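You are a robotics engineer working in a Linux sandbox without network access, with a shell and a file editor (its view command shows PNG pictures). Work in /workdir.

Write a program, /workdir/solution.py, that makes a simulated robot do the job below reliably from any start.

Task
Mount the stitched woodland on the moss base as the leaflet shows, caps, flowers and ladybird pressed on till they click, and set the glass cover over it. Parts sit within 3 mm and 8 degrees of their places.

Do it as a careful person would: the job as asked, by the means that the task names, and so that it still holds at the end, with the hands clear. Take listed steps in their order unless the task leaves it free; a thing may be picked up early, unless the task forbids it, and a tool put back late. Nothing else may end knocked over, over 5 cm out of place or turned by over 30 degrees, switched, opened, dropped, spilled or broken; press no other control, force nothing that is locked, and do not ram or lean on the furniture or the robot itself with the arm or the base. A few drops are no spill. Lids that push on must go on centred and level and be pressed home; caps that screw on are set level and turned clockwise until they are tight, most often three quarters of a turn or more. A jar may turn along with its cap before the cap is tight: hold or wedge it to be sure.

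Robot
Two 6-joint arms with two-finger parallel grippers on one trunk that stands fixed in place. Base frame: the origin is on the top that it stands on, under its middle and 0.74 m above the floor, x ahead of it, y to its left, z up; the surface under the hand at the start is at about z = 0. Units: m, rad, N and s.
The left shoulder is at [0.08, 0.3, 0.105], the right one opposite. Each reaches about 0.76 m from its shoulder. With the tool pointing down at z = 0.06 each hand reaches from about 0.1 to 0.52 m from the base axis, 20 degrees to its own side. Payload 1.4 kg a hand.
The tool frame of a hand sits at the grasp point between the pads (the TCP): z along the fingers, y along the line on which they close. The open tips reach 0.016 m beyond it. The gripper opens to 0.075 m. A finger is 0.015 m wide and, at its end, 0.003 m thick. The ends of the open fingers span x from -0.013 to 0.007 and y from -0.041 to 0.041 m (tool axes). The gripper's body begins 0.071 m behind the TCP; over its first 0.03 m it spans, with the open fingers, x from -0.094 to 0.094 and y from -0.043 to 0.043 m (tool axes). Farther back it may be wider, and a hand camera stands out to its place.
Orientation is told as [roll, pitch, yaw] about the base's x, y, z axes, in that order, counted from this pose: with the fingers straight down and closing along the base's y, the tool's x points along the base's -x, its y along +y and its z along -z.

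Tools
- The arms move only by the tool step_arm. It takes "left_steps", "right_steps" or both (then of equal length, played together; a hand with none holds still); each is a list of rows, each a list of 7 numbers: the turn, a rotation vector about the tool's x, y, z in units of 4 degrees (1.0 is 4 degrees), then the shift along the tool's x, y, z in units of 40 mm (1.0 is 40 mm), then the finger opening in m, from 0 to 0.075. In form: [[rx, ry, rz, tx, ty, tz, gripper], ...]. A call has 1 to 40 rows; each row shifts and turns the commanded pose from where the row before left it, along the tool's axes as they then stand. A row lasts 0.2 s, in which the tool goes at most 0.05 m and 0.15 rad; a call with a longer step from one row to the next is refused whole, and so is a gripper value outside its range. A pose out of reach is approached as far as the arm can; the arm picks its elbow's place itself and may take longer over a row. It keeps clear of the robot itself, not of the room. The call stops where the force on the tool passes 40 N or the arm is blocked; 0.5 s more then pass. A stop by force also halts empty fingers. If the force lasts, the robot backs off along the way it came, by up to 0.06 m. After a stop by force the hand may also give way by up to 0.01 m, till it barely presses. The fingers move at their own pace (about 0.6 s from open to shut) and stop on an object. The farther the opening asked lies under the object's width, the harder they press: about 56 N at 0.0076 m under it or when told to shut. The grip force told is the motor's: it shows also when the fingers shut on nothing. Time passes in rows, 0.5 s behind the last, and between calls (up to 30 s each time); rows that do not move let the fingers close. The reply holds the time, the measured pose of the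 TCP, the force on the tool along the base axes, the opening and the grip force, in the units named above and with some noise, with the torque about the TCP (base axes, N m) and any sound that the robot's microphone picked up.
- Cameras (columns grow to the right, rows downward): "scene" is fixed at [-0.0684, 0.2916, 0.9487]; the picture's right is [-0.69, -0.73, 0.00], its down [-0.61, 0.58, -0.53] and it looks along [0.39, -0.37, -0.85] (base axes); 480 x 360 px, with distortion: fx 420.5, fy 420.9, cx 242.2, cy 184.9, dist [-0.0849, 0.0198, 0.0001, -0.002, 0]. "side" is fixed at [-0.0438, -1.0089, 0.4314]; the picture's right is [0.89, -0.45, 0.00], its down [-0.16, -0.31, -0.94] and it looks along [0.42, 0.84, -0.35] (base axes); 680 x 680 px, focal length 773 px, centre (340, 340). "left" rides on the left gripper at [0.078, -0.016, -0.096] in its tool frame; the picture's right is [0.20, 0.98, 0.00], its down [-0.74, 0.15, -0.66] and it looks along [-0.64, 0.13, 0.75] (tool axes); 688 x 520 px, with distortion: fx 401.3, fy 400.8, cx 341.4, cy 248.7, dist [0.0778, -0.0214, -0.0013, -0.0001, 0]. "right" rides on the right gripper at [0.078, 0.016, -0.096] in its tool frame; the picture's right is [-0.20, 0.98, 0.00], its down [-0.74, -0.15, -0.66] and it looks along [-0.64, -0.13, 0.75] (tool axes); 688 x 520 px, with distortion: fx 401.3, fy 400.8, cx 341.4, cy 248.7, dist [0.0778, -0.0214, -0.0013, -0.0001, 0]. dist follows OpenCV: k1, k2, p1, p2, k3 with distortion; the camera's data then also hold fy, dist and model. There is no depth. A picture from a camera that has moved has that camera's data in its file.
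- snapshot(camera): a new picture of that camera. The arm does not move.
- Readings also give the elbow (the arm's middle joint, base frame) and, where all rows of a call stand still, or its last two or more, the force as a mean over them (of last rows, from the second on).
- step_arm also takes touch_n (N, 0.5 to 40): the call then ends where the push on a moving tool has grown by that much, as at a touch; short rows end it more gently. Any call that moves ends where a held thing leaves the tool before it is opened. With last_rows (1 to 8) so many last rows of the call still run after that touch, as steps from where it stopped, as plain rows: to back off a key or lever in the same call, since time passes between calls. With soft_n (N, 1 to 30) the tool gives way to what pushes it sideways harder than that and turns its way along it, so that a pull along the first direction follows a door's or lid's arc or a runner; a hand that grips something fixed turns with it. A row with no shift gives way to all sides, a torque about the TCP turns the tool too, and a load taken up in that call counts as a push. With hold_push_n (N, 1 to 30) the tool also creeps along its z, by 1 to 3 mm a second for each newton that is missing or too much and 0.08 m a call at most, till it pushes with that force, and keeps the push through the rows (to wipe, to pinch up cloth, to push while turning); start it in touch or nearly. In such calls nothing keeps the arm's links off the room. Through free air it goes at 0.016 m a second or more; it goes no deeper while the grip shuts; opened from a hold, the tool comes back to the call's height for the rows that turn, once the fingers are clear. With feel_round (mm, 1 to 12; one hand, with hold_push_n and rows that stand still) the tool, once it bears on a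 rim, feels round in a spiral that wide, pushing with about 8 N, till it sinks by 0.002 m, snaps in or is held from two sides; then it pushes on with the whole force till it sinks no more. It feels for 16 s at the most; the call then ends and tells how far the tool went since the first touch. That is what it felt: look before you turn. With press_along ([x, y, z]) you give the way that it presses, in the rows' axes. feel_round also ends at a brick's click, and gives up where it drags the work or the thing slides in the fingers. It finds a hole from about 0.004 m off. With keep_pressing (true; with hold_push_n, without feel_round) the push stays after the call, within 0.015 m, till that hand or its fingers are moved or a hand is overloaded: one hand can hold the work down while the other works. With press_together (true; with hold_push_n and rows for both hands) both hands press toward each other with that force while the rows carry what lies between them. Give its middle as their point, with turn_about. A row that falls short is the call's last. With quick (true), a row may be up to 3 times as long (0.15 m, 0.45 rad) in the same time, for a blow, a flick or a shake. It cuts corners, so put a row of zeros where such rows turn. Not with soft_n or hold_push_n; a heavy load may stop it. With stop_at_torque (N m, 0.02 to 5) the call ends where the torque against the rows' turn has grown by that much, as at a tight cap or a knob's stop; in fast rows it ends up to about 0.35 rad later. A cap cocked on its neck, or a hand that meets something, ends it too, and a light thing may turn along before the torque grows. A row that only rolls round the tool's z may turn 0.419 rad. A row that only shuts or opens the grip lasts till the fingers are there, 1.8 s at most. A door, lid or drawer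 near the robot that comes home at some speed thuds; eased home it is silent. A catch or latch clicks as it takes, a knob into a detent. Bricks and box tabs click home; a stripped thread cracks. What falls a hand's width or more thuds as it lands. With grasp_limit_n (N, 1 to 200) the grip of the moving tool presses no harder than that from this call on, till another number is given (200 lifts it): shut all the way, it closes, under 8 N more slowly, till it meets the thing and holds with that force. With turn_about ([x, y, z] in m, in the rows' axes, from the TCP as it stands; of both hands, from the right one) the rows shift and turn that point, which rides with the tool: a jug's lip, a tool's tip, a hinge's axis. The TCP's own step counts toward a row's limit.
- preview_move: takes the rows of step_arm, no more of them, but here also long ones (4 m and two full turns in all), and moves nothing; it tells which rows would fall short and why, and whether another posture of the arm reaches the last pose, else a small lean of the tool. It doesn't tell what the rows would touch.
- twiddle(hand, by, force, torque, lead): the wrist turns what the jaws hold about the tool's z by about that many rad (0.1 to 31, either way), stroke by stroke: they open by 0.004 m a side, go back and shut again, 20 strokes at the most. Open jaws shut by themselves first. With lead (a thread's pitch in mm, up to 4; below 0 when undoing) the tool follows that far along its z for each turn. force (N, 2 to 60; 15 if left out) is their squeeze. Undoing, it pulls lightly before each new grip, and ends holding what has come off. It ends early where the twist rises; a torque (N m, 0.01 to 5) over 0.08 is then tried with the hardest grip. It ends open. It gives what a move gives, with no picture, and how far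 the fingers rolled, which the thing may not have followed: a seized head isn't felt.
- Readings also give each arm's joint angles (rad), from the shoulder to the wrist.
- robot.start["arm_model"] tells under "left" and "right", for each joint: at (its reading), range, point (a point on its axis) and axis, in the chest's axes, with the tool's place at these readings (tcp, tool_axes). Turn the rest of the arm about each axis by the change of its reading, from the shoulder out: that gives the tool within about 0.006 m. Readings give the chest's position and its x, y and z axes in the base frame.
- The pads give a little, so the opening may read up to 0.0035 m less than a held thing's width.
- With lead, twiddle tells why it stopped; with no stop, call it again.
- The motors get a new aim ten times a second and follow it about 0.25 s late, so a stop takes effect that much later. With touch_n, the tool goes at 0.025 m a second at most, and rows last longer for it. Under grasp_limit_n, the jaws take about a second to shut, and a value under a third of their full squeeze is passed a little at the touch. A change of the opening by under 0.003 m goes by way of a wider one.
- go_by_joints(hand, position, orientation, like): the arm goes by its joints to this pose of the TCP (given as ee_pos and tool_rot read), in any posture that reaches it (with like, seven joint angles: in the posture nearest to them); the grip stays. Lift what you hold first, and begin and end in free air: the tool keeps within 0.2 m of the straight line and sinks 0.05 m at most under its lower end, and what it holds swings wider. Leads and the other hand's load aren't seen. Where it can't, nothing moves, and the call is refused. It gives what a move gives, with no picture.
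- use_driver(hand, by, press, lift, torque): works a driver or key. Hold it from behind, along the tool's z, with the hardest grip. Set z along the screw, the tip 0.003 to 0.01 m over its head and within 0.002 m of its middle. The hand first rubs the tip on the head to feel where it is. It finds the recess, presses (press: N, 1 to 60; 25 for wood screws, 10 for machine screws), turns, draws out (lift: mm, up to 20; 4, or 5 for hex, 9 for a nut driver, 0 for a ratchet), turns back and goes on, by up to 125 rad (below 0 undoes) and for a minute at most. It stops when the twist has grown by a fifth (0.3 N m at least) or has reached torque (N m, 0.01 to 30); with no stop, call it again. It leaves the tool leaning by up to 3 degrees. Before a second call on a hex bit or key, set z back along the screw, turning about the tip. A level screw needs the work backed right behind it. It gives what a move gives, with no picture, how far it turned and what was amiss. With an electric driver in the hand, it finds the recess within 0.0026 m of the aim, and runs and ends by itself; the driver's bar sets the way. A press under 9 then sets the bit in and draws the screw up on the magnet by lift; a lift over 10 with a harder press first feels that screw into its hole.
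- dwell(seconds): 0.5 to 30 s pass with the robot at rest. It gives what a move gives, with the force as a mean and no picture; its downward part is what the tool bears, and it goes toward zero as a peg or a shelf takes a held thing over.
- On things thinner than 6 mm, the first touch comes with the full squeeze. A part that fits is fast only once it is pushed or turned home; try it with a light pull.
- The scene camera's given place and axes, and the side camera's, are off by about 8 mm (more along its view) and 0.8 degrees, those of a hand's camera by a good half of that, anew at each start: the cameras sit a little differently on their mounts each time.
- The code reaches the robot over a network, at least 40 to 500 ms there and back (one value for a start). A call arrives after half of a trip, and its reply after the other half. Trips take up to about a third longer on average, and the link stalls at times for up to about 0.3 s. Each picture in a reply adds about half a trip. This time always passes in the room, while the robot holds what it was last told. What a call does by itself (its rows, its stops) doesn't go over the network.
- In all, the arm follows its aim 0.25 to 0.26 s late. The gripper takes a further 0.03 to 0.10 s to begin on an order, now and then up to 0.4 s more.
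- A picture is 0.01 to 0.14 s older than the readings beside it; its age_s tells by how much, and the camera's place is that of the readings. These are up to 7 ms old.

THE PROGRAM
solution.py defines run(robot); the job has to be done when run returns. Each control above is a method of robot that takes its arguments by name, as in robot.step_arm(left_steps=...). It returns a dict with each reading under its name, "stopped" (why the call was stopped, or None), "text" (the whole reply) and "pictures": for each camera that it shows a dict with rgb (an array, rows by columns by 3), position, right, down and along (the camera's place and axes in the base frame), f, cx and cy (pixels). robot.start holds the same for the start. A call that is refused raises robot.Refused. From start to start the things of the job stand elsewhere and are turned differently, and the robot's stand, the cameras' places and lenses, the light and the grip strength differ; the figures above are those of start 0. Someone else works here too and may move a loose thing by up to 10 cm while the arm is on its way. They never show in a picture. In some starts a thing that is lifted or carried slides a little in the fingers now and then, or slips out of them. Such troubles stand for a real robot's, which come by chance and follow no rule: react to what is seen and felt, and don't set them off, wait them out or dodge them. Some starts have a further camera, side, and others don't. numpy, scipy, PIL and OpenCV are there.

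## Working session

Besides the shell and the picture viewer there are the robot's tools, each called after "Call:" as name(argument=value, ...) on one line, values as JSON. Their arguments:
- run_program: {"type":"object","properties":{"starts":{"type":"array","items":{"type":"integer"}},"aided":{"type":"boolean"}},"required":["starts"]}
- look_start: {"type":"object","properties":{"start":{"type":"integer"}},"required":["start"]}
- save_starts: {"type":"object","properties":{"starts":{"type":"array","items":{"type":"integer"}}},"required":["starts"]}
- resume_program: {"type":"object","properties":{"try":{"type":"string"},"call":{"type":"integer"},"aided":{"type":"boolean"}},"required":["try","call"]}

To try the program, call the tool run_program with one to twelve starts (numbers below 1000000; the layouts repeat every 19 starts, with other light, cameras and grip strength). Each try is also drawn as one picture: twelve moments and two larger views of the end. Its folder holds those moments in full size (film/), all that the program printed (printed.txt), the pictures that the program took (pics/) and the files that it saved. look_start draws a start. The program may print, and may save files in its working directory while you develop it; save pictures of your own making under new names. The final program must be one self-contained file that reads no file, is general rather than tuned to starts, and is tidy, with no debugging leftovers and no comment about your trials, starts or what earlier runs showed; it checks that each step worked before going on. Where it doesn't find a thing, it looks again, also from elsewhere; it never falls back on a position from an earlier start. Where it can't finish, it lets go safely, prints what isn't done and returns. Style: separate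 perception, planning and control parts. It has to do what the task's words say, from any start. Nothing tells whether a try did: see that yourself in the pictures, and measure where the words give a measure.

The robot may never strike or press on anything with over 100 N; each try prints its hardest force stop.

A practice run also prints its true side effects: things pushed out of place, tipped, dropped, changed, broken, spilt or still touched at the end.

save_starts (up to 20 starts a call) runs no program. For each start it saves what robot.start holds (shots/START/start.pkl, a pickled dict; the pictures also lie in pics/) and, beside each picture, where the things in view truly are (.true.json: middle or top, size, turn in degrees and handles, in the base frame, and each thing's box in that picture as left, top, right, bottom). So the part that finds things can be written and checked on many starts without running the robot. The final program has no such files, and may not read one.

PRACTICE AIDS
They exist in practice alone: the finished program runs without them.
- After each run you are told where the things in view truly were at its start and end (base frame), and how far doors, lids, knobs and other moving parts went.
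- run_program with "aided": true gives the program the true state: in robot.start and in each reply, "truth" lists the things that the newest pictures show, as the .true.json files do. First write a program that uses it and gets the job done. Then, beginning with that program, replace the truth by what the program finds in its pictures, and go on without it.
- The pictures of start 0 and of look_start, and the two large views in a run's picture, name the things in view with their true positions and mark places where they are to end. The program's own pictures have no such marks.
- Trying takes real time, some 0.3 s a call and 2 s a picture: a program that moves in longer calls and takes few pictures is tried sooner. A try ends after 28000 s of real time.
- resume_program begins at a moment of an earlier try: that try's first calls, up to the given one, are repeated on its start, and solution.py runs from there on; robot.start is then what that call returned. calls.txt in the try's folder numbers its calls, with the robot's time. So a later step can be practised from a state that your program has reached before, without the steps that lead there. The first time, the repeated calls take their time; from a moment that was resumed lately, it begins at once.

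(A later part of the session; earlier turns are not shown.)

```bash
cd /workdir && cat src/35_scene.py src/38_segmenter.py src/40_views.py src/50_parts.py
```

```text
# =============================================================================================
# Models: the scene as it is believed to be
# =============================================================================================

# The raster on which things that are not of the kit are mapped.
CLUTTER_CORNER, CLUTTER_PITCH, CLUTTER_CELLS = np.array([-0.2, -1.1, 0.0]), 0.01, (115, 220, 45)


@dataclass(eq=False)
class Hand:
    """The state of one arm."""
    name: str
    kinematics: Kinematics
    q: np.ndarray = None
    opening: float = FULL_OPENING
    load: Part = None
    hold: np.ndarray = None          # the load's pose in the tool's frame
    grip: object = None              # the Grip in which it took the load
    balance: np.ndarray = None       # the colour gains of its camera

    @property
    def side(self):
        return SIDES[self.name]

    @property
    def tool(self):
        return self.kinematics.tool(self.q)

    def balls(self, q):
        """The bulk of hand, load and arm at the joint angles q (may be a batch)."""
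        *links, tool = self.kinematics.frames(q)
        balls = [placed(tool, hand_balls(self.side, self.opening))]
        if self.load is not None:
            balls.append(placed(tool @ self.hold, self.load.shape.balls))
        return np.concatenate(balls + list(map(placed, links, LINK_BALLS)), -2)


def prism_distance(outside, above):
    """Distance to an upright solid, from how far points are outside its outline and over it."""
    return np.where((outside > 0) & (above > 0), np.hypot(outside, above),
                    np.maximum(outside, above))


class Scene:
    def __init__(self):
        self.hands = {name: Hand(name, Kinematics(side)) for name, side in SIDES.items()}
        self.parts = make_kit()
        self.base = None
        self.holder = None
        self.clutter = None
        self.sought = list(self.parts)

    def other(self, hand):
        return self.hands["left" if hand.name == "right" else "right"]

    def part(self, name):
        return next(part for part in self.parts if part.name == name)

    def bearer(self, part):
        """The part onto which this one is pressed, if any."""
        return self.part(part.seat) if isinstance(part.seat, str) else None

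    def seat(self, part):
        """The pose in which the part is to end."""
        bearer = self.bearer(part)
        if bearer:
            return bearer.pose @ shift(Z * bearer.shape.pieces[-1][1][:, 2].min())
        if part.seat is None:
            return self.base @ shift(Z * (PLINTH_HEIGHT - BASE_HEIGHT))
        return self.base @ shift(SOCKETS[part.seat] - Z * PEG_LENGTH)

    def is_seated(self, part):
        seat = part.shape.nearest_alike(self.seat(part), part.pose)
        return (norm(apply(part.pose - seat, part.shape.middle)) < 3 * MM
                and norm(turn_vector(inverse(seat) @ part.pose)) < 8 * DEG)

    def is_engaged(self, part):
        """Whether the part's peg is in its socket, or its socket on the stud, at least some way."""
        pose = inverse(self.seat(part)) @ part.pose
        return (norm(pose[:2, 3]) < 4 * MM and abs(pose[2, 3]) < 9 * MM and pose[2, 2] > 0.94
                and part.shape.kind != "cover")

    def move_base(self, pose):
        """Moves the base with all that is mounted on it."""
        for part in self.parts:
            if part.mounted:
                part.pose = pose @ inverse(self.base) @ part.pose
        self.base = pose

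    def exposed(self, shape, pose):
        """What shows of a shape at the pose: its peg may be sunk in the base or the holder."""
        return shape.without_peg if self.ground_distance(apply(pose, 5 * MM * Z)) < 0 else shape

    def resting(self):
        """The parts whose place is known and that no hand holds."""
        loads = [hand.load for hand in self.hands.values()]
        return [part for part in self.parts if part.pose is not None and part not in loads]

    def is_taken(self, shape, pose):
        """Whether a shape at the pose would lie deep in a part whose place is known."""
        balls = placed(pose, shape.balls)
        return any(ball_gaps(balls, placed(part.pose, part.shape.balls)).min()
                   < (-0.03 if "cover" in (shape.kind, part.shape.kind) else -8 * MM)
                   for part in self.resting())

    def set_clutter(self, heights):
        levels = np.arange(CLUTTER_CELLS[2]) * CLUTTER_PITCH
        free = levels >= heights[..., None]
        self.clutter = ((distance_transform_edt(free) - 1) * CLUTTER_PITCH).astype(np.float32)

    def outside_holder(self, points):
        local = abs(apply(inverse(self.holder), points)[..., :2]) - HOLDER_SIZE / 2
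        return prism_distance(local[..., 0], local[..., 1])

    def table_room(self, points):
        """How far points on the table are from the base and the holder."""
        room = norm(points[..., :2] - self.base[:2, 3], axis=-1) - BASE_RADIUS
        return room if self.holder is None else np.minimum(room, self.outside_holder(points))

    def ground_distance(self, points):
        """How far points are from the table, the base and the holder."""
        gap = z = points[..., 2]
        if self.base is not None:
            radius = norm(points[..., :2] - self.base[:2, 3], axis=-1)
            gap = np.minimum(gap, prism_distance(radius - MOSS_RADIUS, z - BASE_HEIGHT))
            gap = np.minimum(gap, prism_distance(radius - BASE_RADIUS, z - PLINTH_HEIGHT))
        if self.holder is not None:
            gap = np.minimum(gap, prism_distance(self.outside_holder(points), z - HOLDER_HEIGHT))
        return gap

    def fixed_distance(self, points):
        """How far points are from the robot's stand, the clutter and where sought parts may be."""
        x, y, z = np.moveaxis(points, -1, 0)
        feet = prism_distance(np.hypot(x - 0.06, abs(y) - 0.3) - 0.05, z - 0.10)
        mast = np.hypot(x + 0.32 * np.maximum(z - 0.06, 0), y) - np.where(z < 0.08, 0.045, 0.035)
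        plates = prism_distance(prism_distance(abs(x - 0.06) - 0.042, abs(abs(y) - 0.3) - 0.106),
                                z - 0.026)
        gap = np.minimum(plates, np.minimum(feet, mast))
        unseen = [part.shape.height for part in self.sought if part.pose is None]
        if unseen:
            off_feet = np.hypot(x - 0.06, abs(y) - 0.3)
            gap = np.minimum(gap, z - np.minimum(max(unseen) + 0.01, off_feet + 0.03))
        return np.minimum(gap, self.clutter_distance(points))

    def clutter_distance(self, points):
        cells = np.rint((points - CLUTTER_CORNER) / CLUTTER_PITCH).astype(int)
        index = np.ravel_multi_index(np.moveaxis(cells, -1, 0), CLUTTER_CELLS, mode="clip")
        return self.clutter.ravel()[index]


# =============================================================================================
# Perception: a small convolutional network that tells the material at each place of a picture
# =============================================================================================

SEGMENTER_SHAPES = ((9, 12, 24), (1, 96, 32), (9, 32, 32), (1, 128, 48), (9, 48, 48), (9, 48, 48),
                    (1, 192, 40), (9, 40, 40), (9, 40, 40), (1, 40, 48), (9, 48, 48), (9, 48, 32),
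                    (9, 32, 32), (9, 32, 24), (9, 24, 32), (1, 32, 24))


@lru_cache
def segmenter_layers():
    """Weights (taps, inputs, outputs) and biases of each layer."""
    stream = io.BytesIO(zlib.decompress(base64.b85decode("".join(SEGMENTER_WEIGHTS.split()))))
    layers = []
    for shape in SEGMENTER_SHAPES:
        scale, bias = np.frombuffer(stream.read(4 * shape[2]), "<f2").astype("f4").reshape(2, -1)
        weights = np.frombuffer(stream.read(np.prod(shape)), np.int8).reshape(shape)
        layers.append((weights * scale, bias))
    return layers


def colour_balance(pictures):
    """Gains that give the wooden table, which fills most of the pictures, a standard colour."""
    pixels = np.vstack([rgb[::8, ::8].reshape(-1, 3) for rgb in pictures]) + 1.0
    hues, hue = np.log(pixels[:, :2] / pixels[:, 1:]), (0.16, 0.28)
    for reach in (0.15, 0.07, 0.04, 0.04):
        wooden = (norm(hues - hue, axis=1) < reach) & (pixels[:, 0] > 110)
        hue = np.median(hues[wooden], 0)
    return np.float32((180, 153, 117) / np.median(pixels[wooden], 0))


def convolve(image, weights, bias):
    if len(weights) == 1:
        return image @ weights[0] + bias
    windows = sliding_window_view(np.pad(image, ((1, 1), (1, 1), (0, 0))), (3, 3, image.shape[2]))
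    result = np.empty(image.shape[:2] + bias.shape, np.float32)
    for row, out in zip(windows, result):
        np.add(row.reshape(len(row), -1) @ weights.reshape(-1, len(bias)), bias, out=out)
    return result


def segment(rgb):
    """The two likeliest materials of each 2x2 block of pixels, and their shares (of 255)."""
    layers = iter(segmenter_layers())

    def layer(image):
        image = convolve(image, *next(layers))
        return np.maximum(image, 0, out=image)

    def refine(image):
        return np.add(image, layer(image), out=image)

    def halve(image):
        rows, columns = image.shape[0] // 2, image.shape[1] // 2
        return image.reshape(rows, 2, columns, -1).swapaxes(1, 2).reshape(rows, columns, -1)

    def double(image):
        return image.repeat(2, 1).repeat(2, 0)

    height, width = rgb.shape[:2]
    padded = np.pad(rgb, ((0, -height % 16), (0, -width % 16), (0, 0)), "edge").astype(np.float32)
    opponents = np.float32([[0.6, 3, 0], [0.6, -3, 3], [0.6, 0, -3]])
    fine = layer(halve((np.log(padded + 16) - 4.8) @ opponents))
    medium = refine(layer(halve(fine)))
    coarse = refine(refine(layer(halve(medium))))
    coarse += double(layer(refine(refine(layer(halve(coarse))))))
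    medium += double(layer(refine(coarse)))
    fine += double(layer(refine(medium)))
    odds = convolve(layer(fine), *next(layers))[:height // 2, :width // 2]
    labels = [odds.argmax(-1, keepdims=True)]
    odds -= np.take_along_axis(odds, labels[0], -1)
    total = np.exp(np.maximum(odds, -30, out=odds), out=odds) @ np.ones((len(MATERIALS), 1), "f4")
    np.put_along_axis(odds, labels[0], 0, -1)
    labels.append(odds.argmax(-1, keepdims=True))
    shares = [255 / total, 255 / total * np.take_along_axis(odds, labels[1], -1)]
    return np.array(labels, np.uint8)[..., 0], np.rint(shares).astype(np.uint8)[..., 0]


# =============================================================================================
# Perception: pictures
# =============================================================================================

class View:
    """A picture of a hand's camera, with the motors' angles and the camera's estimated pose."""

    def __init__(self, hand, picture, opening, balance=None):
        self.hand, self.opening, self.rgb, self.balance = hand, opening, picture["rgb"], balance
        self.doubt = 0.7             # how far off the pose may be, in pixels
        self.size = np.array(self.rgb.shape[1::-1])
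        self.focal = np.array([picture["f"], picture.get("fy", picture["f"])])
        self.centre = np.array([picture["cx"], picture["cy"]])
        self.distortion = np.array(picture.get("dist", np.zeros(5)), float)
        u, _, vt = np.linalg.svd(np.array([picture[k] for k in ("right", "down", "along")]).T)
        self.pose = shift(picture["position"])
        self.pose[:3, :3] = u @ vt
        self.q = backward(SIDES[hand], self.pose @ inverse(CAMERA_MOUNT[SIDES[hand]]))

    @property
    def eye(self):
        return self.pose[:3, 3]

    def project(self, points, pose=None):
        """Pixels at which world points appear."""
        pose = self.pose if pose is None else pose
        local = (points - pose[:3, 3]) @ pose[:3, :3]
        flat = np.where(local[..., 2:] > MM, local[..., :2] / np.maximum(local[..., 2:], MM), 9.0)
        k1, k2, p1, p2 = self.distortion[:4]
        r2 = np.minimum(np.sum(flat ** 2, -1, keepdims=True), 2.0)
        tangential = np.array([p2, p1])
        gain = 1 + r2 * (k1 + k2 * r2) + 2 * (flat @ tangential)[..., None]
        return (flat * gain + r2 * tangential) * self.focal + self.centre

    def bearings(self, pixels):
        """Unit directions, in the camera's own axes, of the rays through (n, 2) pixels."""
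        flat = ((np.reshape(pixels, (-1, 1, 2)) - self.centre) / self.focal).astype(float)
        if not len(flat):
            return np.zeros((0, 3))
        flat = cv2.undistortPoints(flat, np.eye(3), self.distortion)[:, 0]
        return unit(np.c_[flat, np.ones(len(flat))])

    def rays(self, pixels):
        return self.bearings(pixels) @ self.pose[:3, :3].T

    def on_level(self, pixels, height):
        """Where the rays through the pixels meet a level plane."""
        rays = self.rays(pixels)
        return self.eye + rays * (height - self.eye[2]) / np.minimum(rays[:, 2:], -1e-3)

    def contains(self, pixels, border=2):
        inside = (pixels > border) & (pixels < self.size - 1 - border)
        return inside[..., 0] & inside[..., 1]

    @cached_property
    def segments(self):
        return segment(np.minimum(self.rgb * self.balance, 255))

    def shed(self):
        """Keeps only the materials of the picture, which take far less memory."""
        self.segments, self.rgb = self.segments, None
        return self

    @property
    def labels(self):
        return self.segments[0][0]

    def material_at(self, pixels):
        """The likeliest material at the pixels; beyond the picture, as if the robot hid it."""
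        cells = np.clip(pixels + 0.5, 0, self.size - 1).astype(int) // 2
        return np.where(self.contains(pixels), self.labels[cells[..., 1], cells[..., 0]], ROBOT)

    def share(self, materials, pixels):
        """How much of the picture at each pixel is of the material given for it."""
        labels, shares = (maps.reshape(2, -1) for maps in self.segments)
        fine, cell = np.modf(np.clip((pixels - 0.5) / 2, 0, self.size / 2 - 1.001))
        columns, total = self.size[0] // 2, 0
        corner = (cell[..., 1] * columns + cell[..., 0]).astype(int)
        for i, j in itertools.product((0, 1), (0, 1)):
            at = corner + i + j * columns
            weight = abs(1 - i - fine[..., 0]) * abs(1 - j - fine[..., 1])
            total = total + weight * (shares[:, at] * (labels[:, at] == materials)).max(0)
        return total / 255

    @cached_property
    def blobs(self):
        """For each material of the parts, the middles of its patches, in pixels."""
        found = {}
        for material in range(ROBOT + 1, len(MATERIALS)):
            mask = (self.labels == material).astype(np.uint8)
            _, _, stats, middles = cv2.connectedComponentsWithStats(mask)
            found[material] = 2 * middles[1:][stats[1:, cv2.CC_STAT_AREA] >= 10] + 0.5
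        return found


def sample(image, pixels):
    """The image's values at a 2-D array of fractional pixels."""
    return cv2.remap(image, pixels.astype(np.float32), None, cv2.INTER_LINEAR,
                     borderMode=cv2.BORDER_REPLICATE)


def square_grid(half, pitch):
    """Points of a square raster in the plane z = 0."""
    ticks = np.arange(-round(half / pitch), round(half / pitch) + 1) * pitch
    return np.stack(np.broadcast_arrays(ticks[None], ticks[:, None], 0.0), -1)


def best_match(image, template):
    """Correlation and sub-pixel offset from the image's middle of the template's best match."""
    scores = cv2.matchTemplate(image, template, cv2.TM_CCOEFF_NORMED)
    _, best, _, (i, j) = cv2.minMaxLoc(scores)
    if not (0 < i < scores.shape[1] - 1 and 0 < j < scores.shape[0] - 1):
        return -1.0, np.zeros(2)
    before, after = scores[[j, j - 1], [i - 1, i]], scores[[j, j + 1], [i + 1, i]]
    fine = 0.5 * (before - after) / np.minimum(before - 2 * best + after, -1e-9)
    return best, np.array([i, j]) + fine - (np.array(scores.shape[::-1]) - 1) / 2


# =============================================================================================
# Perception: the poses of the parts
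# =============================================================================================

# How well a pose is known beforehand: shifts (mm) and turns (degrees) about x, y and z.
STANDING = np.array([30, 30, 3, 0.7, 0.7, 60])
LYING = np.array([30, 30, 3, 8, 8, 60])
NEARLY_KNOWN = np.array([2.5, 2.5, 1.0, 0.4, 0.4, 3])
OFFERED = np.array([3, 3, 3, 0.5, 0.5, 0.5])
IN_HAND = np.array([2.5, 1, 0.1, 1, 2.5, 1])         # along the tool's axes
HANGING = np.array([8, 8, 4, 2, 2, 0.1])
IN_SEAT = np.array([0.3, 0.3, 3, 1.5, 1.5, 1.5])
RING_HEIGHT, RING_THICKNESS = 1.5 * MM, 5.5 * MM


def ring_outline(view, pose):
    """The two edges of the cover's brass ring, in the form of outline()."""
    spokes = turn_z(np.arange(60) * np.pi / 30)[:, :3, 0]
    ring = spokes * COVER_RADIUS + Z * RING_HEIGHT
    across = unit(np.cross(np.cross(Z, spokes), ring - apply(inverse(pose), view.eye)))
    points = np.vstack([ring + side * across * RING_THICKNESS / 2 for side in (1, -1)])
    pixels = view.project(apply(pose, points))
    return (points, pixels, unit(pixels - np.roll(pixels, len(ring), 0)),
            np.full(len(points), MATERIAL["brass"]))


def outline(view, shape, pose):
    """Points on the visible edges of a shape's pieces, their pixels, normals and materials."""
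    if shape.kind == "cover":
        return ring_outline(view, pose)
    eye_height = apply(inverse(pose), view.eye)[2]
    pieces = []
    for material, corners in shape.pieces:
        pixels = view.project(apply(pose, corners))
        if not view.contains(pixels, -400).all():
            continue
        hull = cv2.convexHull(pixels.astype(np.float32), returnPoints=False)[:, 0]
        sides = pixels[np.roll(hull, -1)] - pixels[hull]
        normals = unit(sides[:, ::-1] * [1, -1])
        run = np.r_[0, np.cumsum(norm(sides, axis=1))]
        places = np.interp(np.arange(1, run[-1], 2 + run[-1] / 80), run, np.arange(len(run)))
        side, along = places.astype(int), places[:, None] % 1
        points = corners[hull[side]] * (1 - along) + corners[np.roll(hull, -1)[side]] * along
        depth = max(corners[:, 2].min() - eye_height, eye_height - corners[:, 2].max())
        pieces.append((material, depth, points, normals[side],
                       normals, np.sum(normals * pixels[hull], 1)))
    edges = [(np.zeros((0, 3)), np.zeros((0, 2)), np.zeros((0, 2)), np.zeros(0, int))]
    for material, depth, points, normals, own, _ in pieces:
        pixels = view.project(apply(pose, points))
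        shown = np.ones(len(points), bool)
        for other, other_depth, _, _, walls, offsets in pieces:
            if walls is not own and (other == material or other_depth < depth):
                shown &= ((pixels + normals) @ walls.T - offsets).max(1) > 0.5
                shown &= (pixels @ walls.T - offsets).max(1) > (0 if other == material else 1.5)
        edges.append((points[shown], pixels[shown], normals[shown], np.full(shown.sum(), material)))
    return [np.concatenate(column) for column in zip(*edges)]


def find_edges(view, shape, pose, reach):
    """How far out the picture has its edge at each point of the outline; NaN for no edge.

    Points at which something else may hide the shape are left out.
    """
    points, pixels, normals, materials = outline(view, shape, pose)
    steps = np.linspace(-reach, reach, 17)
    share = view.share(materials[:, None], pixels[:, None] + normals[:, None] * steps[:, None])
    inner, outer = share[:, :-1], share[:, 1:]
    places = steps[:-1] + (inner - 0.5) / np.maximum(inner - outer, 1e-3) * reach / 8
    places = np.where((inner >= 0.5) & (outer < 0.5), places, np.inf)
    misses = np.take_along_axis(places, abs(places).argmin(1)[:, None], 1)[:, 0]
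    found = np.isfinite(misses)
    beyond = view.material_at(pixels + normals * np.where(found, misses + 2.5, -1)[:, None])
    free = (beyond < ROBOT) | np.isin(beyond, materials)
    return points[free], normals[free], np.where(found, misses, np.nan)[free]


def fit_pose(shape, views, guess, doubt, frame=None, reaches=(8, 4, 2, 2)):
    """The pose near the guess at which the shape's outline lies on the edges in the views.

    doubt is the spread of the guess along and about the axes of the frame, and reaches are how
    far (mm) edges are sought in each round.  Each view may be a little off as a whole, and its
    edges a little wide.
    """
    frame = shift(apply(guess, shape.middle)) if frame is None else frame
    pose, axes, pivot = guess, frame[:3, :3], apply(inverse(guess), frame[:3, 3])
    for reach in reaches:
        middle = apply(pose, pivot)
        so_far = np.r_[(middle - frame[:3, 3]) @ axes / MM,
                       turn_vector(pose @ inverse(guess)) @ axes / DEG, np.zeros(3 * len(views))]
        stiffness = np.r_[doubt, np.ravel([(view.doubt, view.doubt, 0.25) for view in views])] ** -2.0
        slopes, misses, scales = [], [], []
        for k, view in enumerate(views):
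            pixels = max(reach * MM * view.focal[0] / norm(middle - view.eye), 3)
            points, normals, miss = find_edges(view, shape, pose, pixels)
            found = ~np.isnan(miss)
            points, normals = apply(pose, points[found]), normals[found]
            moved = view.project(points[:, None] + np.eye(4, 3) * MM)
            gradient = np.einsum("nij,nj->ni", moved[:, :3] - moved[:, 3:], normals)
            slope = np.zeros((len(points), len(stiffness)))
            slope[:, :3] = gradient @ axes
            slope[:, 3:6] = np.cross(points - middle, gradient) @ axes * DEG / MM
            slope[:, 6 + 3 * k:9 + 3 * k] = np.c_[normals, np.ones(len(points))]
            slopes.append(slope)
            misses.append(miss[found])
            scales.append(np.full(len(points), pixels / 7))
        slope, miss, scale = map(np.concatenate, (slopes, misses, scales))
        move = np.zeros(len(stiffness))
        for leniency in (3, 1.5, 1, 1):
            weighted = slope.T / (1 + ((miss - slope @ move) / (leniency * scale)) ** 2)
            move = np.linalg.solve(weighted @ slope + np.diag(stiffness),
                                   weighted @ miss - stiffness * so_far)
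        pose = shift(axes @ move[:3] * MM) @ about(middle, turn(axes @ move[3:6] * DEG)) @ pose
    return pose


def agreement(shape, views, pose):
    """The share of the shape's outline that lies on edges in the views, from 0 to 1."""
    misses = np.concatenate([[], *(find_edges(view, shape, pose, 4)[2] for view in views)])
    return np.nansum(1 - (misses / 4) ** 2) / (len(misses) + 5)


def fit_held(hand, views):
    """The pose of a hand's load, which may have slid or swung round, and its agreement.

    The outline of a squat part hardly shows how it is turned, so that is taken on trust.
    """
    shape, tool, fits = hand.load.shape, hand.tool, []
    squat = shape.height < 0.04
    swings = DEG * np.array([0] if squat else [0, -12, 12, -25, 25, -45, 45, -70, 70])
    for slide, swing in itertools.product((0, 8 * MM), swings):
        guess = shift(-Z * slide) @ tool @ about(PADS, turn_y(swing)) @ hand.hold
        doubt = IN_HAND * np.repeat([1, 0.15 if squat else 1], 3) + bool(slide or swing)
        pose = fit_pose(shape, views, guess, doubt, tool @ shift(PADS), (6, 3, 1.5, 1.5))
        score = agreement(shape, views, pose)
        fits.append((pose, score - 0.12 * bool(slide or swing) - 0.05 * abs(swing)))
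        if fits[-1][1] > 0.5:
            break
    return max(fits, key=lambda fit: fit[1])


def clearest_views(views, shape, pose, count):
    """The views that show a place best, from directions that differ."""
    probes = apply(pose, shape.balls[:, :3])
    if shape.kind == "cover":
        probes = apply(pose, shape.corners[:24])
    lines = np.array([view.eye for view in views]) - probes.mean(0)
    worth = np.array([np.mean(view.material_at(view.project(probes)) != ROBOT) ** 2
                      for view in views]) / norm(lines, axis=1)
    chosen = []
    while len(chosen) < count and worth.max() > 0.05:
        best = worth.argmax()
        chosen.append(views[best])
        worth *= np.minimum(0.4 + angle_between(lines, lines[best]), 1)
        worth[best] = 0
    return chosen


def guess_poses(scene, shape, views, count):
    """Rough resting poses of a shape that put its pieces on patches of their materials."""
    material = [m for m, _ in shape.pieces if MATERIALS[m] not in ("wood", "brass")][-1]
    corners = np.vstack([corners for m, corners in shape.pieces if m == material])
    guesses = []
    for k, rest in enumerate(shape.rests):
        turned = turn_z(np.arange(1 if k == 0 and shape.is_round else 24) * np.pi / 12) @ rest
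        centres = apply(turned, corners.mean(0))
        for level in (0, HOLDER_HEIGHT, BASE_HEIGHT):
            sunk = k == 0 and level > 0 and shape.has_peg
            height = level - sunk * PEG_LENGTH + centres[0, 2]
            spots = np.vstack([view.on_level(view.blobs[material], height) for view in views])
            _, first = np.unique(np.rint(spots / (4 * MM)), axis=0, return_index=True)
            spots = spots[first][norm(spots[first], axis=1) < 0.85]
            spots = spots[scene.ground_distance(spots * [1, 1, 0] + Z * level) < 0.02]
            guesses.append((shift(spots[:, None] - centres) @ turned).reshape(-1, 4, 4))
    guesses = np.concatenate(guesses)
    probes = [(m, c.mean(0) + 0.33 * np.ptp(c, axis=0) * way)
              for m, c in shape.pieces for way in (X, -X, Z, -Z)]
    materials, points = (np.array(column) for column in zip(*probes))
    points = apply(guesses, points)
    own = np.isin(np.arange(len(MATERIALS)), materials)
    hits, looks = np.zeros(len(guesses)), np.full(len(guesses), len(probes) / 2)
    for view in views:
        near = view.contains(view.project(points[:, 0]), -60)
        seen = view.material_at(view.project(points[near]))
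        hits[near] += own[seen].sum(1) + (seen == materials).sum(1)
        looks[near] += (own[seen] | (seen < ROBOT)).sum(1)
    score, best = hits / looks, []
    while len(best) < count and len(score) and score.max() > 0.6:
        k = score.argmax()
        best.append(guesses[k])
        score[norm(points - points[k], axis=-1)[:, 2::4].max(1) < 0.3 * shape.height] = 0
    if shape.kind == "snail":
        best += [pose @ shift(-5 * MM * X) @ turn_z(np.pi) for pose in best[:2]]
    return best


def guess_cover(views):
    """The place on the table at which most brass lies on a circle of the cover's size."""
    pitch = 4 * MM
    votes = np.zeros((300, 600), np.float32)
    corner = np.array([-0.2, -1.2, 0])
    for view in views:
        pixels = 2 * np.argwhere(view.labels == MATERIAL["brass"])[:, ::-1] + 0.5
        cells = np.rint((view.on_level(pixels, RING_HEIGHT) - corner) / pitch)[:, :2]
        cells = cells[np.all((cells >= 0) & (cells < votes.shape), 1)].astype(int)
        votes[cells[:, 0], cells[:, 1]] += 1
    ring = np.exp(-((norm(square_grid(0.11, pitch), axis=-1) - COVER_RADIUS) / pitch) ** 2)
    score = cv2.filter2D(np.sqrt(votes), -1, ring, borderType=cv2.BORDER_CONSTANT)
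    return shift(corner + pitch * np.r_[np.unravel_index(score.argmax(), score.shape), 0])


def find_parts(scene, parts, views):
    """Gives those of the parts a pose that the views show resting somewhere.

    Returns the places where the others may be.
    """
    candidates = []
    for part in parts:
        shape = part.shape
        cover = shape.kind == "cover"
        for guess in [guess_cover(views)] if cover else guess_poses(scene, shape, views, 6):
            some = clearest_views(views, shape, guess, 6)
            if some:
                shown = scene.exposed(shape, guess)
                pose = fit_pose(shown, some, guess, STANDING if guess[2, 2] > 0.9 else LYING)
                unlikely = 0.05 * (pose[2, 2] < 0.8 and not shape.has_peg) + 0.25 / len(some) ** 2
                candidates.append((agreement(shown, some, pose) - unlikely, part, pose))
    candidates.sort(key=lambda candidate: -candidate[0])
    hints = {}
    for score, part, pose in candidates:
        if part.pose is None and score > 0.2 and not scene.is_taken(part.shape, pose):
            if score > 0.45:
                part.pose = pose
            else:
                hints.setdefault(part, apply(pose, part.shape.middle))
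    return list(hints.values())


def is_well_seen(part, views):
    """Whether the views that agree on the part are near enough and far enough apart to fix it."""
    lines = [view.eye - part.middle for view in clearest_views(views, part.shape, part.pose, 6)
             if agreement(part.shape, [view], part.pose) > 0.3]
    knowledge = sum(((np.eye(3) - np.outer(unit(line), unit(line))) / (line @ line) for line in lines),
                    np.zeros((3, 3)))
    return np.linalg.eigvalsh(knowledge)[0] > 2
```

```bash
cd /workdir && cat src/70_arm.py src/75_watching.py
```

```text
# =============================================================================================
# Control: moving the arms
# =============================================================================================

ROW_UNITS = np.repeat([4 * DEG, 0.04], 3)
ROW_GRAIN = np.repeat([0.01 * DEG, 0.1 * MM], 3)     # the robot rounds each row to this


def step_between(a, b):
    """The turn and the shift, along its own axes, that take pose a to pose b."""
    step = inverse(a) @ b
    return np.r_[turn_vector(step), step[:3, 3]]


class Arm:
    """Moves one arm and keeps its Hand in the scene up to date.

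    The joints are soft and have friction: each trails its aim by a dead band that grows with
    its load, and presses in proportion to how far the aim lies beyond that.
    """

    STIFFNESS = np.array([80, 80, 80, 10, 10, 10])               # N m per rad
    DEAD_BAND = MM * np.array([5.2, 3.8, 4, 7.5, 9.5, 10])
    LOAD_BAND = MM * np.array([0, 1.9, 2.1, 7, 15, 0])           # per N m
    DROOP = MM * np.array([0, 0.3, 0.5, 1, 7, 0])                # per N m
    GEAR_PLAY = MM * np.array([2.3, 0.8, 0.5, 0.6, 0.8, 1.3])
    JERK = MM * np.array([3, 4, 4, 1.5, 1.5])                    # the least a joint moves surely

    def __init__(self, robot, hand):
        self.robot, self.hand, self.name, self.side = robot, hand, hand.name, hand.side
        self.motors, self.slack = self.read_motors(robot.start), np.zeros(6)
        self.fingers = float(np.clip(robot.start[f"{self.name}_width"], 0, FULL_OPENING))
        self.clicked, self.partner = False, None
        self.lose_aim()
        self.note(robot.start)

    def read_motors(self, reply):
        roll, pitch, yaw = reply[f"{self.name}_tool_rot"]
        return backward(self.side, shift(reply[f"{self.name}_ee_pos"])
                        @ turn_z(yaw) @ turn_y(pitch) @ turn_x(roll) @ TOOL_DOWN)

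    def lose_aim(self):
        self.aim, self.aim_known = self.motors, False

    def note(self, reply):
        before, self.motors = self.motors, self.read_motors(reply)
        moved = abs(self.motors - before)
        self.slack = np.clip(self.slack + np.sign(self.trail) * moved * (moved > 2.5 * MM),
                             -self.GEAR_PLAY, self.GEAR_PLAY)
        self.hand.q, self.hand.opening = self.motors - self.slack, reply[f"{self.name}_width"]
        self.clicked |= any(sound in str(reply.get("heard")) for sound in ("snap", "click"))

    @property
    def trail(self):
        return self.aim - self.motors

    def lengths(self, aims):
        """How far the tool goes from each aim to the next, counting its turn."""
        tools = forward(self.side, aims)
        steps = np.array(list(map(step_between, tools, tools[1:])))
        return np.maximum(norm(steps[:, :3], axis=1) / 3, norm(steps[:, 3:], axis=1))

    def send(self, aims, **options):
        """Plays joint aims, one a row.  Raises Trouble if the robot stops or falls short."""
        aims = np.vstack([self.aim, *aims])
        aims = np.vstack([np.linspace(a, b, 2 + int(length / 0.045))[1:]
                          for a, b, length in zip(aims, aims[1:], self.lengths(aims))])
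        for first in range(0, len(aims), 40):
            command, rows = forward(self.side, self.aim), []
            for tool in forward(self.side, aims[first:first + 40]):
                step = np.rint(step_between(command, tool) / ROW_GRAIN) * ROW_GRAIN
                command = command @ shift(step[3:]) @ turn(step[:3])
                rows.append([*(step / ROW_UNITS).tolist(), self.fingers])
            try:
                reply = self.robot.step_arm(**{f"{self.name}_steps": rows}, **options)
            except self.robot.Refused as refusal:
                raise Trouble(str(refusal)) from refusal
            self.aim = backward(self.side, command)
            self.note(reply)
            if reply["stopped"] or f"{self.name} hand out of reach" in reply["text"]:
                self.lose_aim()
                if reply["stopped"]:
                    self.partner.note(reply)
                    self.partner.lose_aim()
                raise Trouble(reply["stopped"] or f"the {self.name} hand fell short of its aim")

    def fix_aim(self):
        """Gives the arm an absolute aim where it stands, as rows only ever change the aim."""
        q, side = np.clip(self.motors, JOINT_LOW + 0.02, JOINT_HIGH - 0.02), self.side
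        r = forward(side, q) @ TOOL_DOWN
        angles = [np.arctan2(r[2, 1], r[2, 2]), -np.arcsin(r[2, 0]), np.arctan2(r[1, 0], r[0, 0])]
        position, angles = r[:3, 3].round(3).tolist(), np.round(angles, 3).tolist()
        like = np.array([-side * q[0], q[1], 0, q[2], q[3], side * q[4] + np.pi / 2, -side * q[5]])
        with suppress(self.robot.Refused):
            reply = self.robot.go_by_joints(hand=self.name, position=position, orientation=angles,
                                            like=like.tolist())
            self.aim = self.read_motors({f"{self.name}_ee_pos": position,
                                         f"{self.name}_tool_rot": angles})
            self.aim_known = not reply["stopped"]
            self.note(reply)

    def strain(self, q, force):
        """How far the aim must lie beyond the joint angles for the pads to push with the force."""
        return force @ self.hand.kinematics.jacobian(q, PADS) / self.STIFFNESS

    def lead(self, q, way):
        """How far the aim must lead the joints at q for each to go its way, from -1 to 1."""
        burden = self.strain(q, -Z * self.hand.load.shape.weight) if self.hand.load else 0
        torques = gravity_torques(q)
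        band = self.DEAD_BAND + self.LOAD_BAND * abs(torques + burden * self.STIFFNESS)
        return way * band - self.DROOP * torques - burden

    def ramp(self, start, end, pace):
        """Joint aims from start to end, eased, no row being longer than the pace (m)."""
        count = 2 + int(12 * self.lengths(np.linspace(start, end, 13)).max() / pace)
        speeds = np.r_[1, [2] * (count - 2), 1, 0.3]
        return list(start + (end - start) * (np.cumsum(speeds) / speeds.sum())[:, None])

    def follow(self, corners):
        """Goes by way of the joint angles, and comes to rest at the last."""
        aims = [self.aim] + [b + self.lead(b, np.clip((b - a) / 0.01, -0.9, 0.9))
                             for a, b in zip([self.motors, *corners], corners)]
        pace = 0.04 if self.hand.load is None else 0.028
        self.send([aim for a, b in zip(aims, aims[1:]) for aim in self.ramp(a, b, pace)]
                  + 2 * aims[-1:])

    def glide(self, *tools, pace=6 * MM, force=0 * Z):
        """Moves the tool straight to each pose; at the last it may push with the force (N)."""
        poses = [self.hand.tool]
        for tool in tools:
            start = poses[-1]
            swing, way = np.split(step_between(start, tool), 2)
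            count = 2 + int(max(norm(way), norm(swing) / 6) / pace)
            poses += [start @ shift(way * share) @ turn(swing * share)
                      for share in np.linspace(0, 1, count + 1)[1:]]
        path = self.hand.kinematics.motors(np.array(poses))
        if np.isnan(path).any() or joint_room(path[-1]) < 0.02:
            raise Trouble(f"out of the {self.name} hand's reach")
        ways = np.clip(np.diff(path, axis=0) * count / (2 * MM), -1, 1)
        aims = [self.motors + self.lead(self.motors, 0.8 * ways[0])]
        aims += [q + self.lead(q, way) + self.GEAR_PLAY * way for q, way in zip(path[1:], ways)]
        rising = np.linspace(0, 1, 2 + int(norm(force) / 5))[1:, None]
        self.send([*aims, *(aims[-1] + self.strain(path[-1], force) * rising)])

    def trim(self, move, rows):
        """Moves some joints a little, while the others stay stuck by their friction."""
        way = np.sign(move)
        taut = way * np.clip(way * self.trail, *(way * self.lead(self.motors, way * [[0.9], [1.6]])))
        start = self.motors + np.where(way, taut, (self.trail + self.lead(self.motors, 0)) / 2)
        self.send([*np.linspace(start, start + move, rows), start + move])

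    def settle(self, tool, point, tolerance, weights=np.eye(3)):
        """Trims the arm until a point that rides with the tool is where the pose puts it.

        The miss is weighted by the matrix.  Each try uses the few joints that promise the most.
        """
        for _ in range(6):
            miss = weights @ apply(tool - self.hand.tool, point)
            if norm(miss) < tolerance:
                return
            slopes, choices = weights @ self.hand.kinematics.jacobian(self.hand.q, point), []
            for used in itertools.product((0, 1), repeat=5):
                some = slopes[:, :5] * used
                move = np.linalg.solve(some.T @ some + 0.03 ** 2 * np.eye(5), some.T @ miss)
                left = np.r_[miss - some @ move, 0.03 * move, norm(some, axis=0) * self.JERK]
                choices.append((norm(left), np.r_[move, 0]))
            self.trim(min(choices[1:], key=lambda choice: choice[0])[1], 3)
            tolerance *= 1.1

    def dip_slope(self, point):
        """How a point that rides with the tool moves when the shoulder alone turns."""
        return self.hand.kinematics.jacobian(self.hand.q, point)[:, 1]

    def dip(self, point, depth):
        """Lowers the point by the shoulder alone, which is the arm's most exact movement."""
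        self.trim(np.eye(6)[1] * depth / -self.dip_slope(point)[2], 2 + int(abs(depth) / (2.5 * MM)))

    def press(self, force, rounds):
        """Presses down with the force (N), while the wrist wiggles round so that nothing jams."""
        strain = self.strain(self.hand.q, -Z * force)
        way = np.clip(strain / (4 * MM), -1, 1) * [0, 1, 1, 0, 0, 0]
        goal = self.motors + strain + self.lead(self.motors, way)
        share = np.linspace(0, 1, 6 * rounds + 2)[1:, None]
        aims = self.aim + (goal - self.aim) * np.minimum(1.3 * share, 1)
        circle = np.sin(2 * np.pi * rounds * share + [np.pi / 2, 0]) * [0.045, 0.037]
        aims[:, 3:5] += circle * np.minimum(2 * np.sin(np.pi * share), 1)
        self.send(aims)

    def relax(self):
        """Takes the tension out of the arm, so that it stays put when it lets go."""
        self.send(np.linspace(self.aim, self.motors, 4)[1:])

    def set_fingers(self, opening):
        opening = float(np.clip(opening, 0, FULL_OPENING))
        if opening != self.fingers:
            self.fingers = opening
            self.send([self.aim])

    def look(self):
        picture = self.robot.snapshot(camera=self.name)["pictures"][self.name]
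        view = View(self.name, picture, self.hand.opening, self.hand.balance)
        self.motors = view.q
        self.hand.q = view.q = view.q - self.slack
        view.pose = self.hand.tool @ self.hand.kinematics.mount
        return view


class Arms:
    """Both arms, which make way for each other."""

    def __init__(self, robot, scene, rng):
        self.scene, self.rng = scene, rng
        self.of = {hand: Arm(robot, hand) for hand in scene.hands.values()}
        for arm in self:
            arm.partner = self.of[scene.other(arm.hand)]

    def __iter__(self):
        return iter(self.of.values())

    def travel(self, arm, goal):
        """Goes to the joint angles by a free way."""
        if not joint_room(goal) > 0:
            raise Trouble(f"out of the {arm.name} hand's reach")
        space = Space(self.scene, arm.hand)
        if not arm.aim_known and space.clearance(arm.hand.q[None])[0] > 5 * MM:
            arm.fix_aim()
        arm.follow(plan_path(space, goal, self.rng))

    def park(self, arm, swivel=0.8):
        self.travel(arm, np.array([swivel * arm.side, -0.3, 1.35, 1.3, 0, 0]))

    def go(self, arm, goal):
        """Travels, first sending the other arm aside if it is in the way."""
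        other, balls = arm.partner, arm.hand.balls(goal)
        for gap, swivel in ((0.1, 0.8), (0.05, 1.5)):
            if not ball_gaps(balls, other.hand.balls(other.hand.q)).min() < gap:
                with suppress(NoWay):
                    return self.travel(arm, goal)
            self.park(other, swivel)
        return self.travel(arm, goal)

    def aim_camera(self, arm, targets, liking, distances, ignore=(), berth=0.03):
        """Brings the camera to where it sees the target points; False if it cannot.

        It stays the berth away from the other arm.
        """
        space = Space(self.scene, arm.hand, berth=berth)
        for q in itertools.islice(plan_looks(space, targets, liking, self.rng, distances, ignore), 3):
            with suppress(NoWay):
                self.travel(arm, q)
                return True
        return False


# =============================================================================================
# Control: looking for things with the hands' cameras
# =============================================================================================

# Postures of the left arm, high over everything, in which its camera covers the table.
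SURVEY = np.array([(swivel, *rest) for swivels, rest in (
    ((0.75, 1.5), (-0.12, 1.44, 1.45, 0, 0)),
    ((1.35, 0.6, -0.15, -0.9), (0.03, 1.28, 1.45, -0.7, -1.65)),
    ((0, -0.75), (-0.12, 1.44, 1.45, 0, 0)),
    ((-1.3, -0.55, 0.2, 0.95), (-0.08, 1.45, 1.42, 0.85, 1.7))) for swivel in swivels])


def liking_for(elevation, others):
    """Rates lines of sight: short, near the elevation, and across the other ones."""
    def liking(lines):
        alike = abs(unit(lines) @ unit(np.reshape(others, (-1, 3))).T) ** 3
        return (-4 * norm(lines, axis=1) - 1.5 * abs(np.arcsin(unit(lines)[:, 2]) - elevation)
                - alike.max(1, initial=0) - 0.2 * alike.sum(1))
    return liking


class Watcher:
    """Keeps the scene true to what the cameras see."""

    def __init__(self, scene, arms):
        self.scene, self.arms = scene, arms
        self.moss = None

    def survey(self):
        """Calibrates the arms and finds everything."""
        scene, views, tips = self.scene, [], []
        scene.set_clutter(unknown_clutter())
        for arm in self.arms:
            arm.follow([arm.aim - [0, 0.5, 0.05, 0, 0, 0]])
            tips.append(arm.look())
            self.arms.park(arm)
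            tips.append(arm.look())
        for arm in self.arms:
            arm.set_fingers(0)
            own = list(self.sweep(arm))
            arm.hand.balance = colour_balance([view.rgb for view in own])
            for view in own:
                view.balance = arm.hand.balance
            views += own
        self.calibrate(views, tips)
        scene.holder = find_holder(views)
        scene.set_clutter(map_clutter(views))
        self.seek(scene.parts, views)
        scene.set_clutter(map_clutter(views))

    def sweep(self, arm):
        for q in SURVEY * [arm.side, 1, 1, 1, arm.side, arm.side]:
            self.arms.go(arm, q)
            yield arm.look()

    def calibrate(self, views, tips):
        """Looks at the empty base from many sides and fits the errors of both arms."""
        near = guess_place(views, BASE, BASE_HEIGHT, BASE_RADIUS)
        if near is None:
            raise Trouble("the moss base is not in sight")
        calibration = Calibration()
        for view in views:
            calibration.add(view, near)
        for arm in self.arms:
            arm.set_fingers(FULL_OPENING)
            lines = []
            while len(lines) < (6 if calibration.sightings(arm.name) >= 5 else 12) and \
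                    self.arms.aim_camera(arm, near[None], liking_for(0.9, lines), (0.2, 0.6)):
                views.append(arm.look())
                tips.append(views[-1])
                calibration.add(views[-1], near)
                lines.append(views[-1].eye - near)
            arm.set_fingers(0)
            self.arms.park(arm)
        if not all(map(calibration.sightings, SIDES)):
            raise Trouble("the sockets of the moss base are not in sight")
        calibration.finish(tips)
        self.scene.base, self.moss = calibration.base, learn_moss(calibration)
        for arm in self.arms:
            arm.hand.kinematics = calibration.arms[arm.name]
        for view in views:
            view.shed()

    def look_at(self, point, views, distances=(0.2, 0.6)):
        """A new view of the point, from another side than the views; None if there is none."""
        lines = [view.eye - point for view in views if view.material_at(view.project(point)) != ROBOT]
        for arm in sorted(self.arms, key=lambda arm: norm(point - swivel_point(arm.side))):
            if arm.hand.load is None and self.arms.aim_camera(arm, point[None] + 0.02 * Z,
                                                              liking_for(1.0, lines), distances):
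                return arm.look()
        return None

    def seek(self, parts, views, near=None, patience=14):
        """Looks about until the parts are found and seen from sides that differ enough."""
        scene, tried = self.scene, []
        scene.sought = parts
        while True:
            for part in parts:
                part.pose = None
            hints = find_parts(scene, parts, views) if views else []
            parts = [part for part in parts
                     if part.pose is None or not is_well_seen(part, views)]
            if not parts or len(tried) >= patience:
                break
            hints += [part.middle for part in parts if part.pose is not None]
            for _ in range(1 if hints else 2):
                tried.append(next_place(scene, views, hints, tried, near))
                view = self.look_at(tried[-1], views)
                views += [view.shed()] if view else []
        scene.sought = []

    def confirm(self, part, view):
        """Refits a resting part in a new view."""
        shape = self.scene.exposed(part.shape, part.pose)
        seen = fit_pose(shape, [view], part.pose, NEARLY_KNOWN)
        if agreement(shape, [view], seen) < 0.35:
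            raise Lost(f"the {part.name} is not where it was", part)
        part.pose = seen

    def check_on(self, part):
        """Goes to see whether a resting part is still there."""
        view = self.look_at(part.pose[:3, 3], [], (0.25, 0.6))
        if view:
            self.confirm(part, view)

    def check_seated(self, part, view):
        """Makes sure that a part that has been let go sits in its place."""
        shape, view.doubt = part.shape.without_peg, 0.3
        doubt = HANGING if shape.kind == "cover" else IN_SEAT
        seat = part.shape.nearest_alike(self.scene.seat(part), part.pose)
        part.pose = fit_pose(shape, [view], seat, doubt, seat, (4, 2, 1.5))
        part.mounted = agreement(shape, [view], part.pose) > 0.25 and self.scene.is_seated(part)
        if not part.mounted:
            raise Lost(f"the {part.name} does not sit in its place", part)
        part.pose = fit_pose(shape, [view], seat, doubt * [1, 1, 0.05, 1, 1, 1], seat, (3, 1.5))

    def seek_base(self):
        """Finds the base anew, after it has been moved."""
        scene, views, near = self.scene, [], self.scene.base[:3, 3]
        for _ in range(6):
            view = self.look_at(near, views, (0.3, 0.6))
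            if view:
                views.append(view)
                place = guess_place(views, BASE, BASE_HEIGHT, BASE_RADIUS)
                near = near if place is None else place
                pose = locate_base(view, shift(near) @ turn_z(heading(scene.base)), self.moss)
                if pose is not None:
                    return scene.move_base(pose)
        raise BaseMoved("the moss base is not in sight")

    def watch_base(self, arm):
        """A view of the base, whose pose it brings up to date."""
        view = arm.look()
        pose = locate_base(view, self.scene.base, self.moss)
        if pose is None:
            raise BaseMoved("the moss base is not where it was")
        self.scene.move_base(pose)
        return view

    def measure_load(self, hand, views):
        """Refits how the load lies in the hand."""
        for view in views:
            view.doubt = 8.0 if len(views) > 1 and view.hand != hand.name else 0.1
        pose, score = fit_held(hand, views)
        if score < 0.2:
            raise Slipped(f"the {hand.load.name} has slipped in the {hand.name} hand")
        hand.load.pose, hand.hold = pose, inverse(hand.tool) @ pose
        return score

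    def measure_cover(self, hand, view):
        """Refits, in a view from the other hand, how the cover hangs in this one."""
        cover = hand.load
        pose = fit_pose(cover.shape, [view], hand.tool @ hand.hold, HANGING,
                        reaches=(16, 12, 8, 4, 2, 2))
        if agreement(cover.shape, [view], pose) < 0.2:
            raise Slipped("the cover does not hang as it should")
        cover.pose, hand.hold = pose, inverse(hand.tool) @ pose
```

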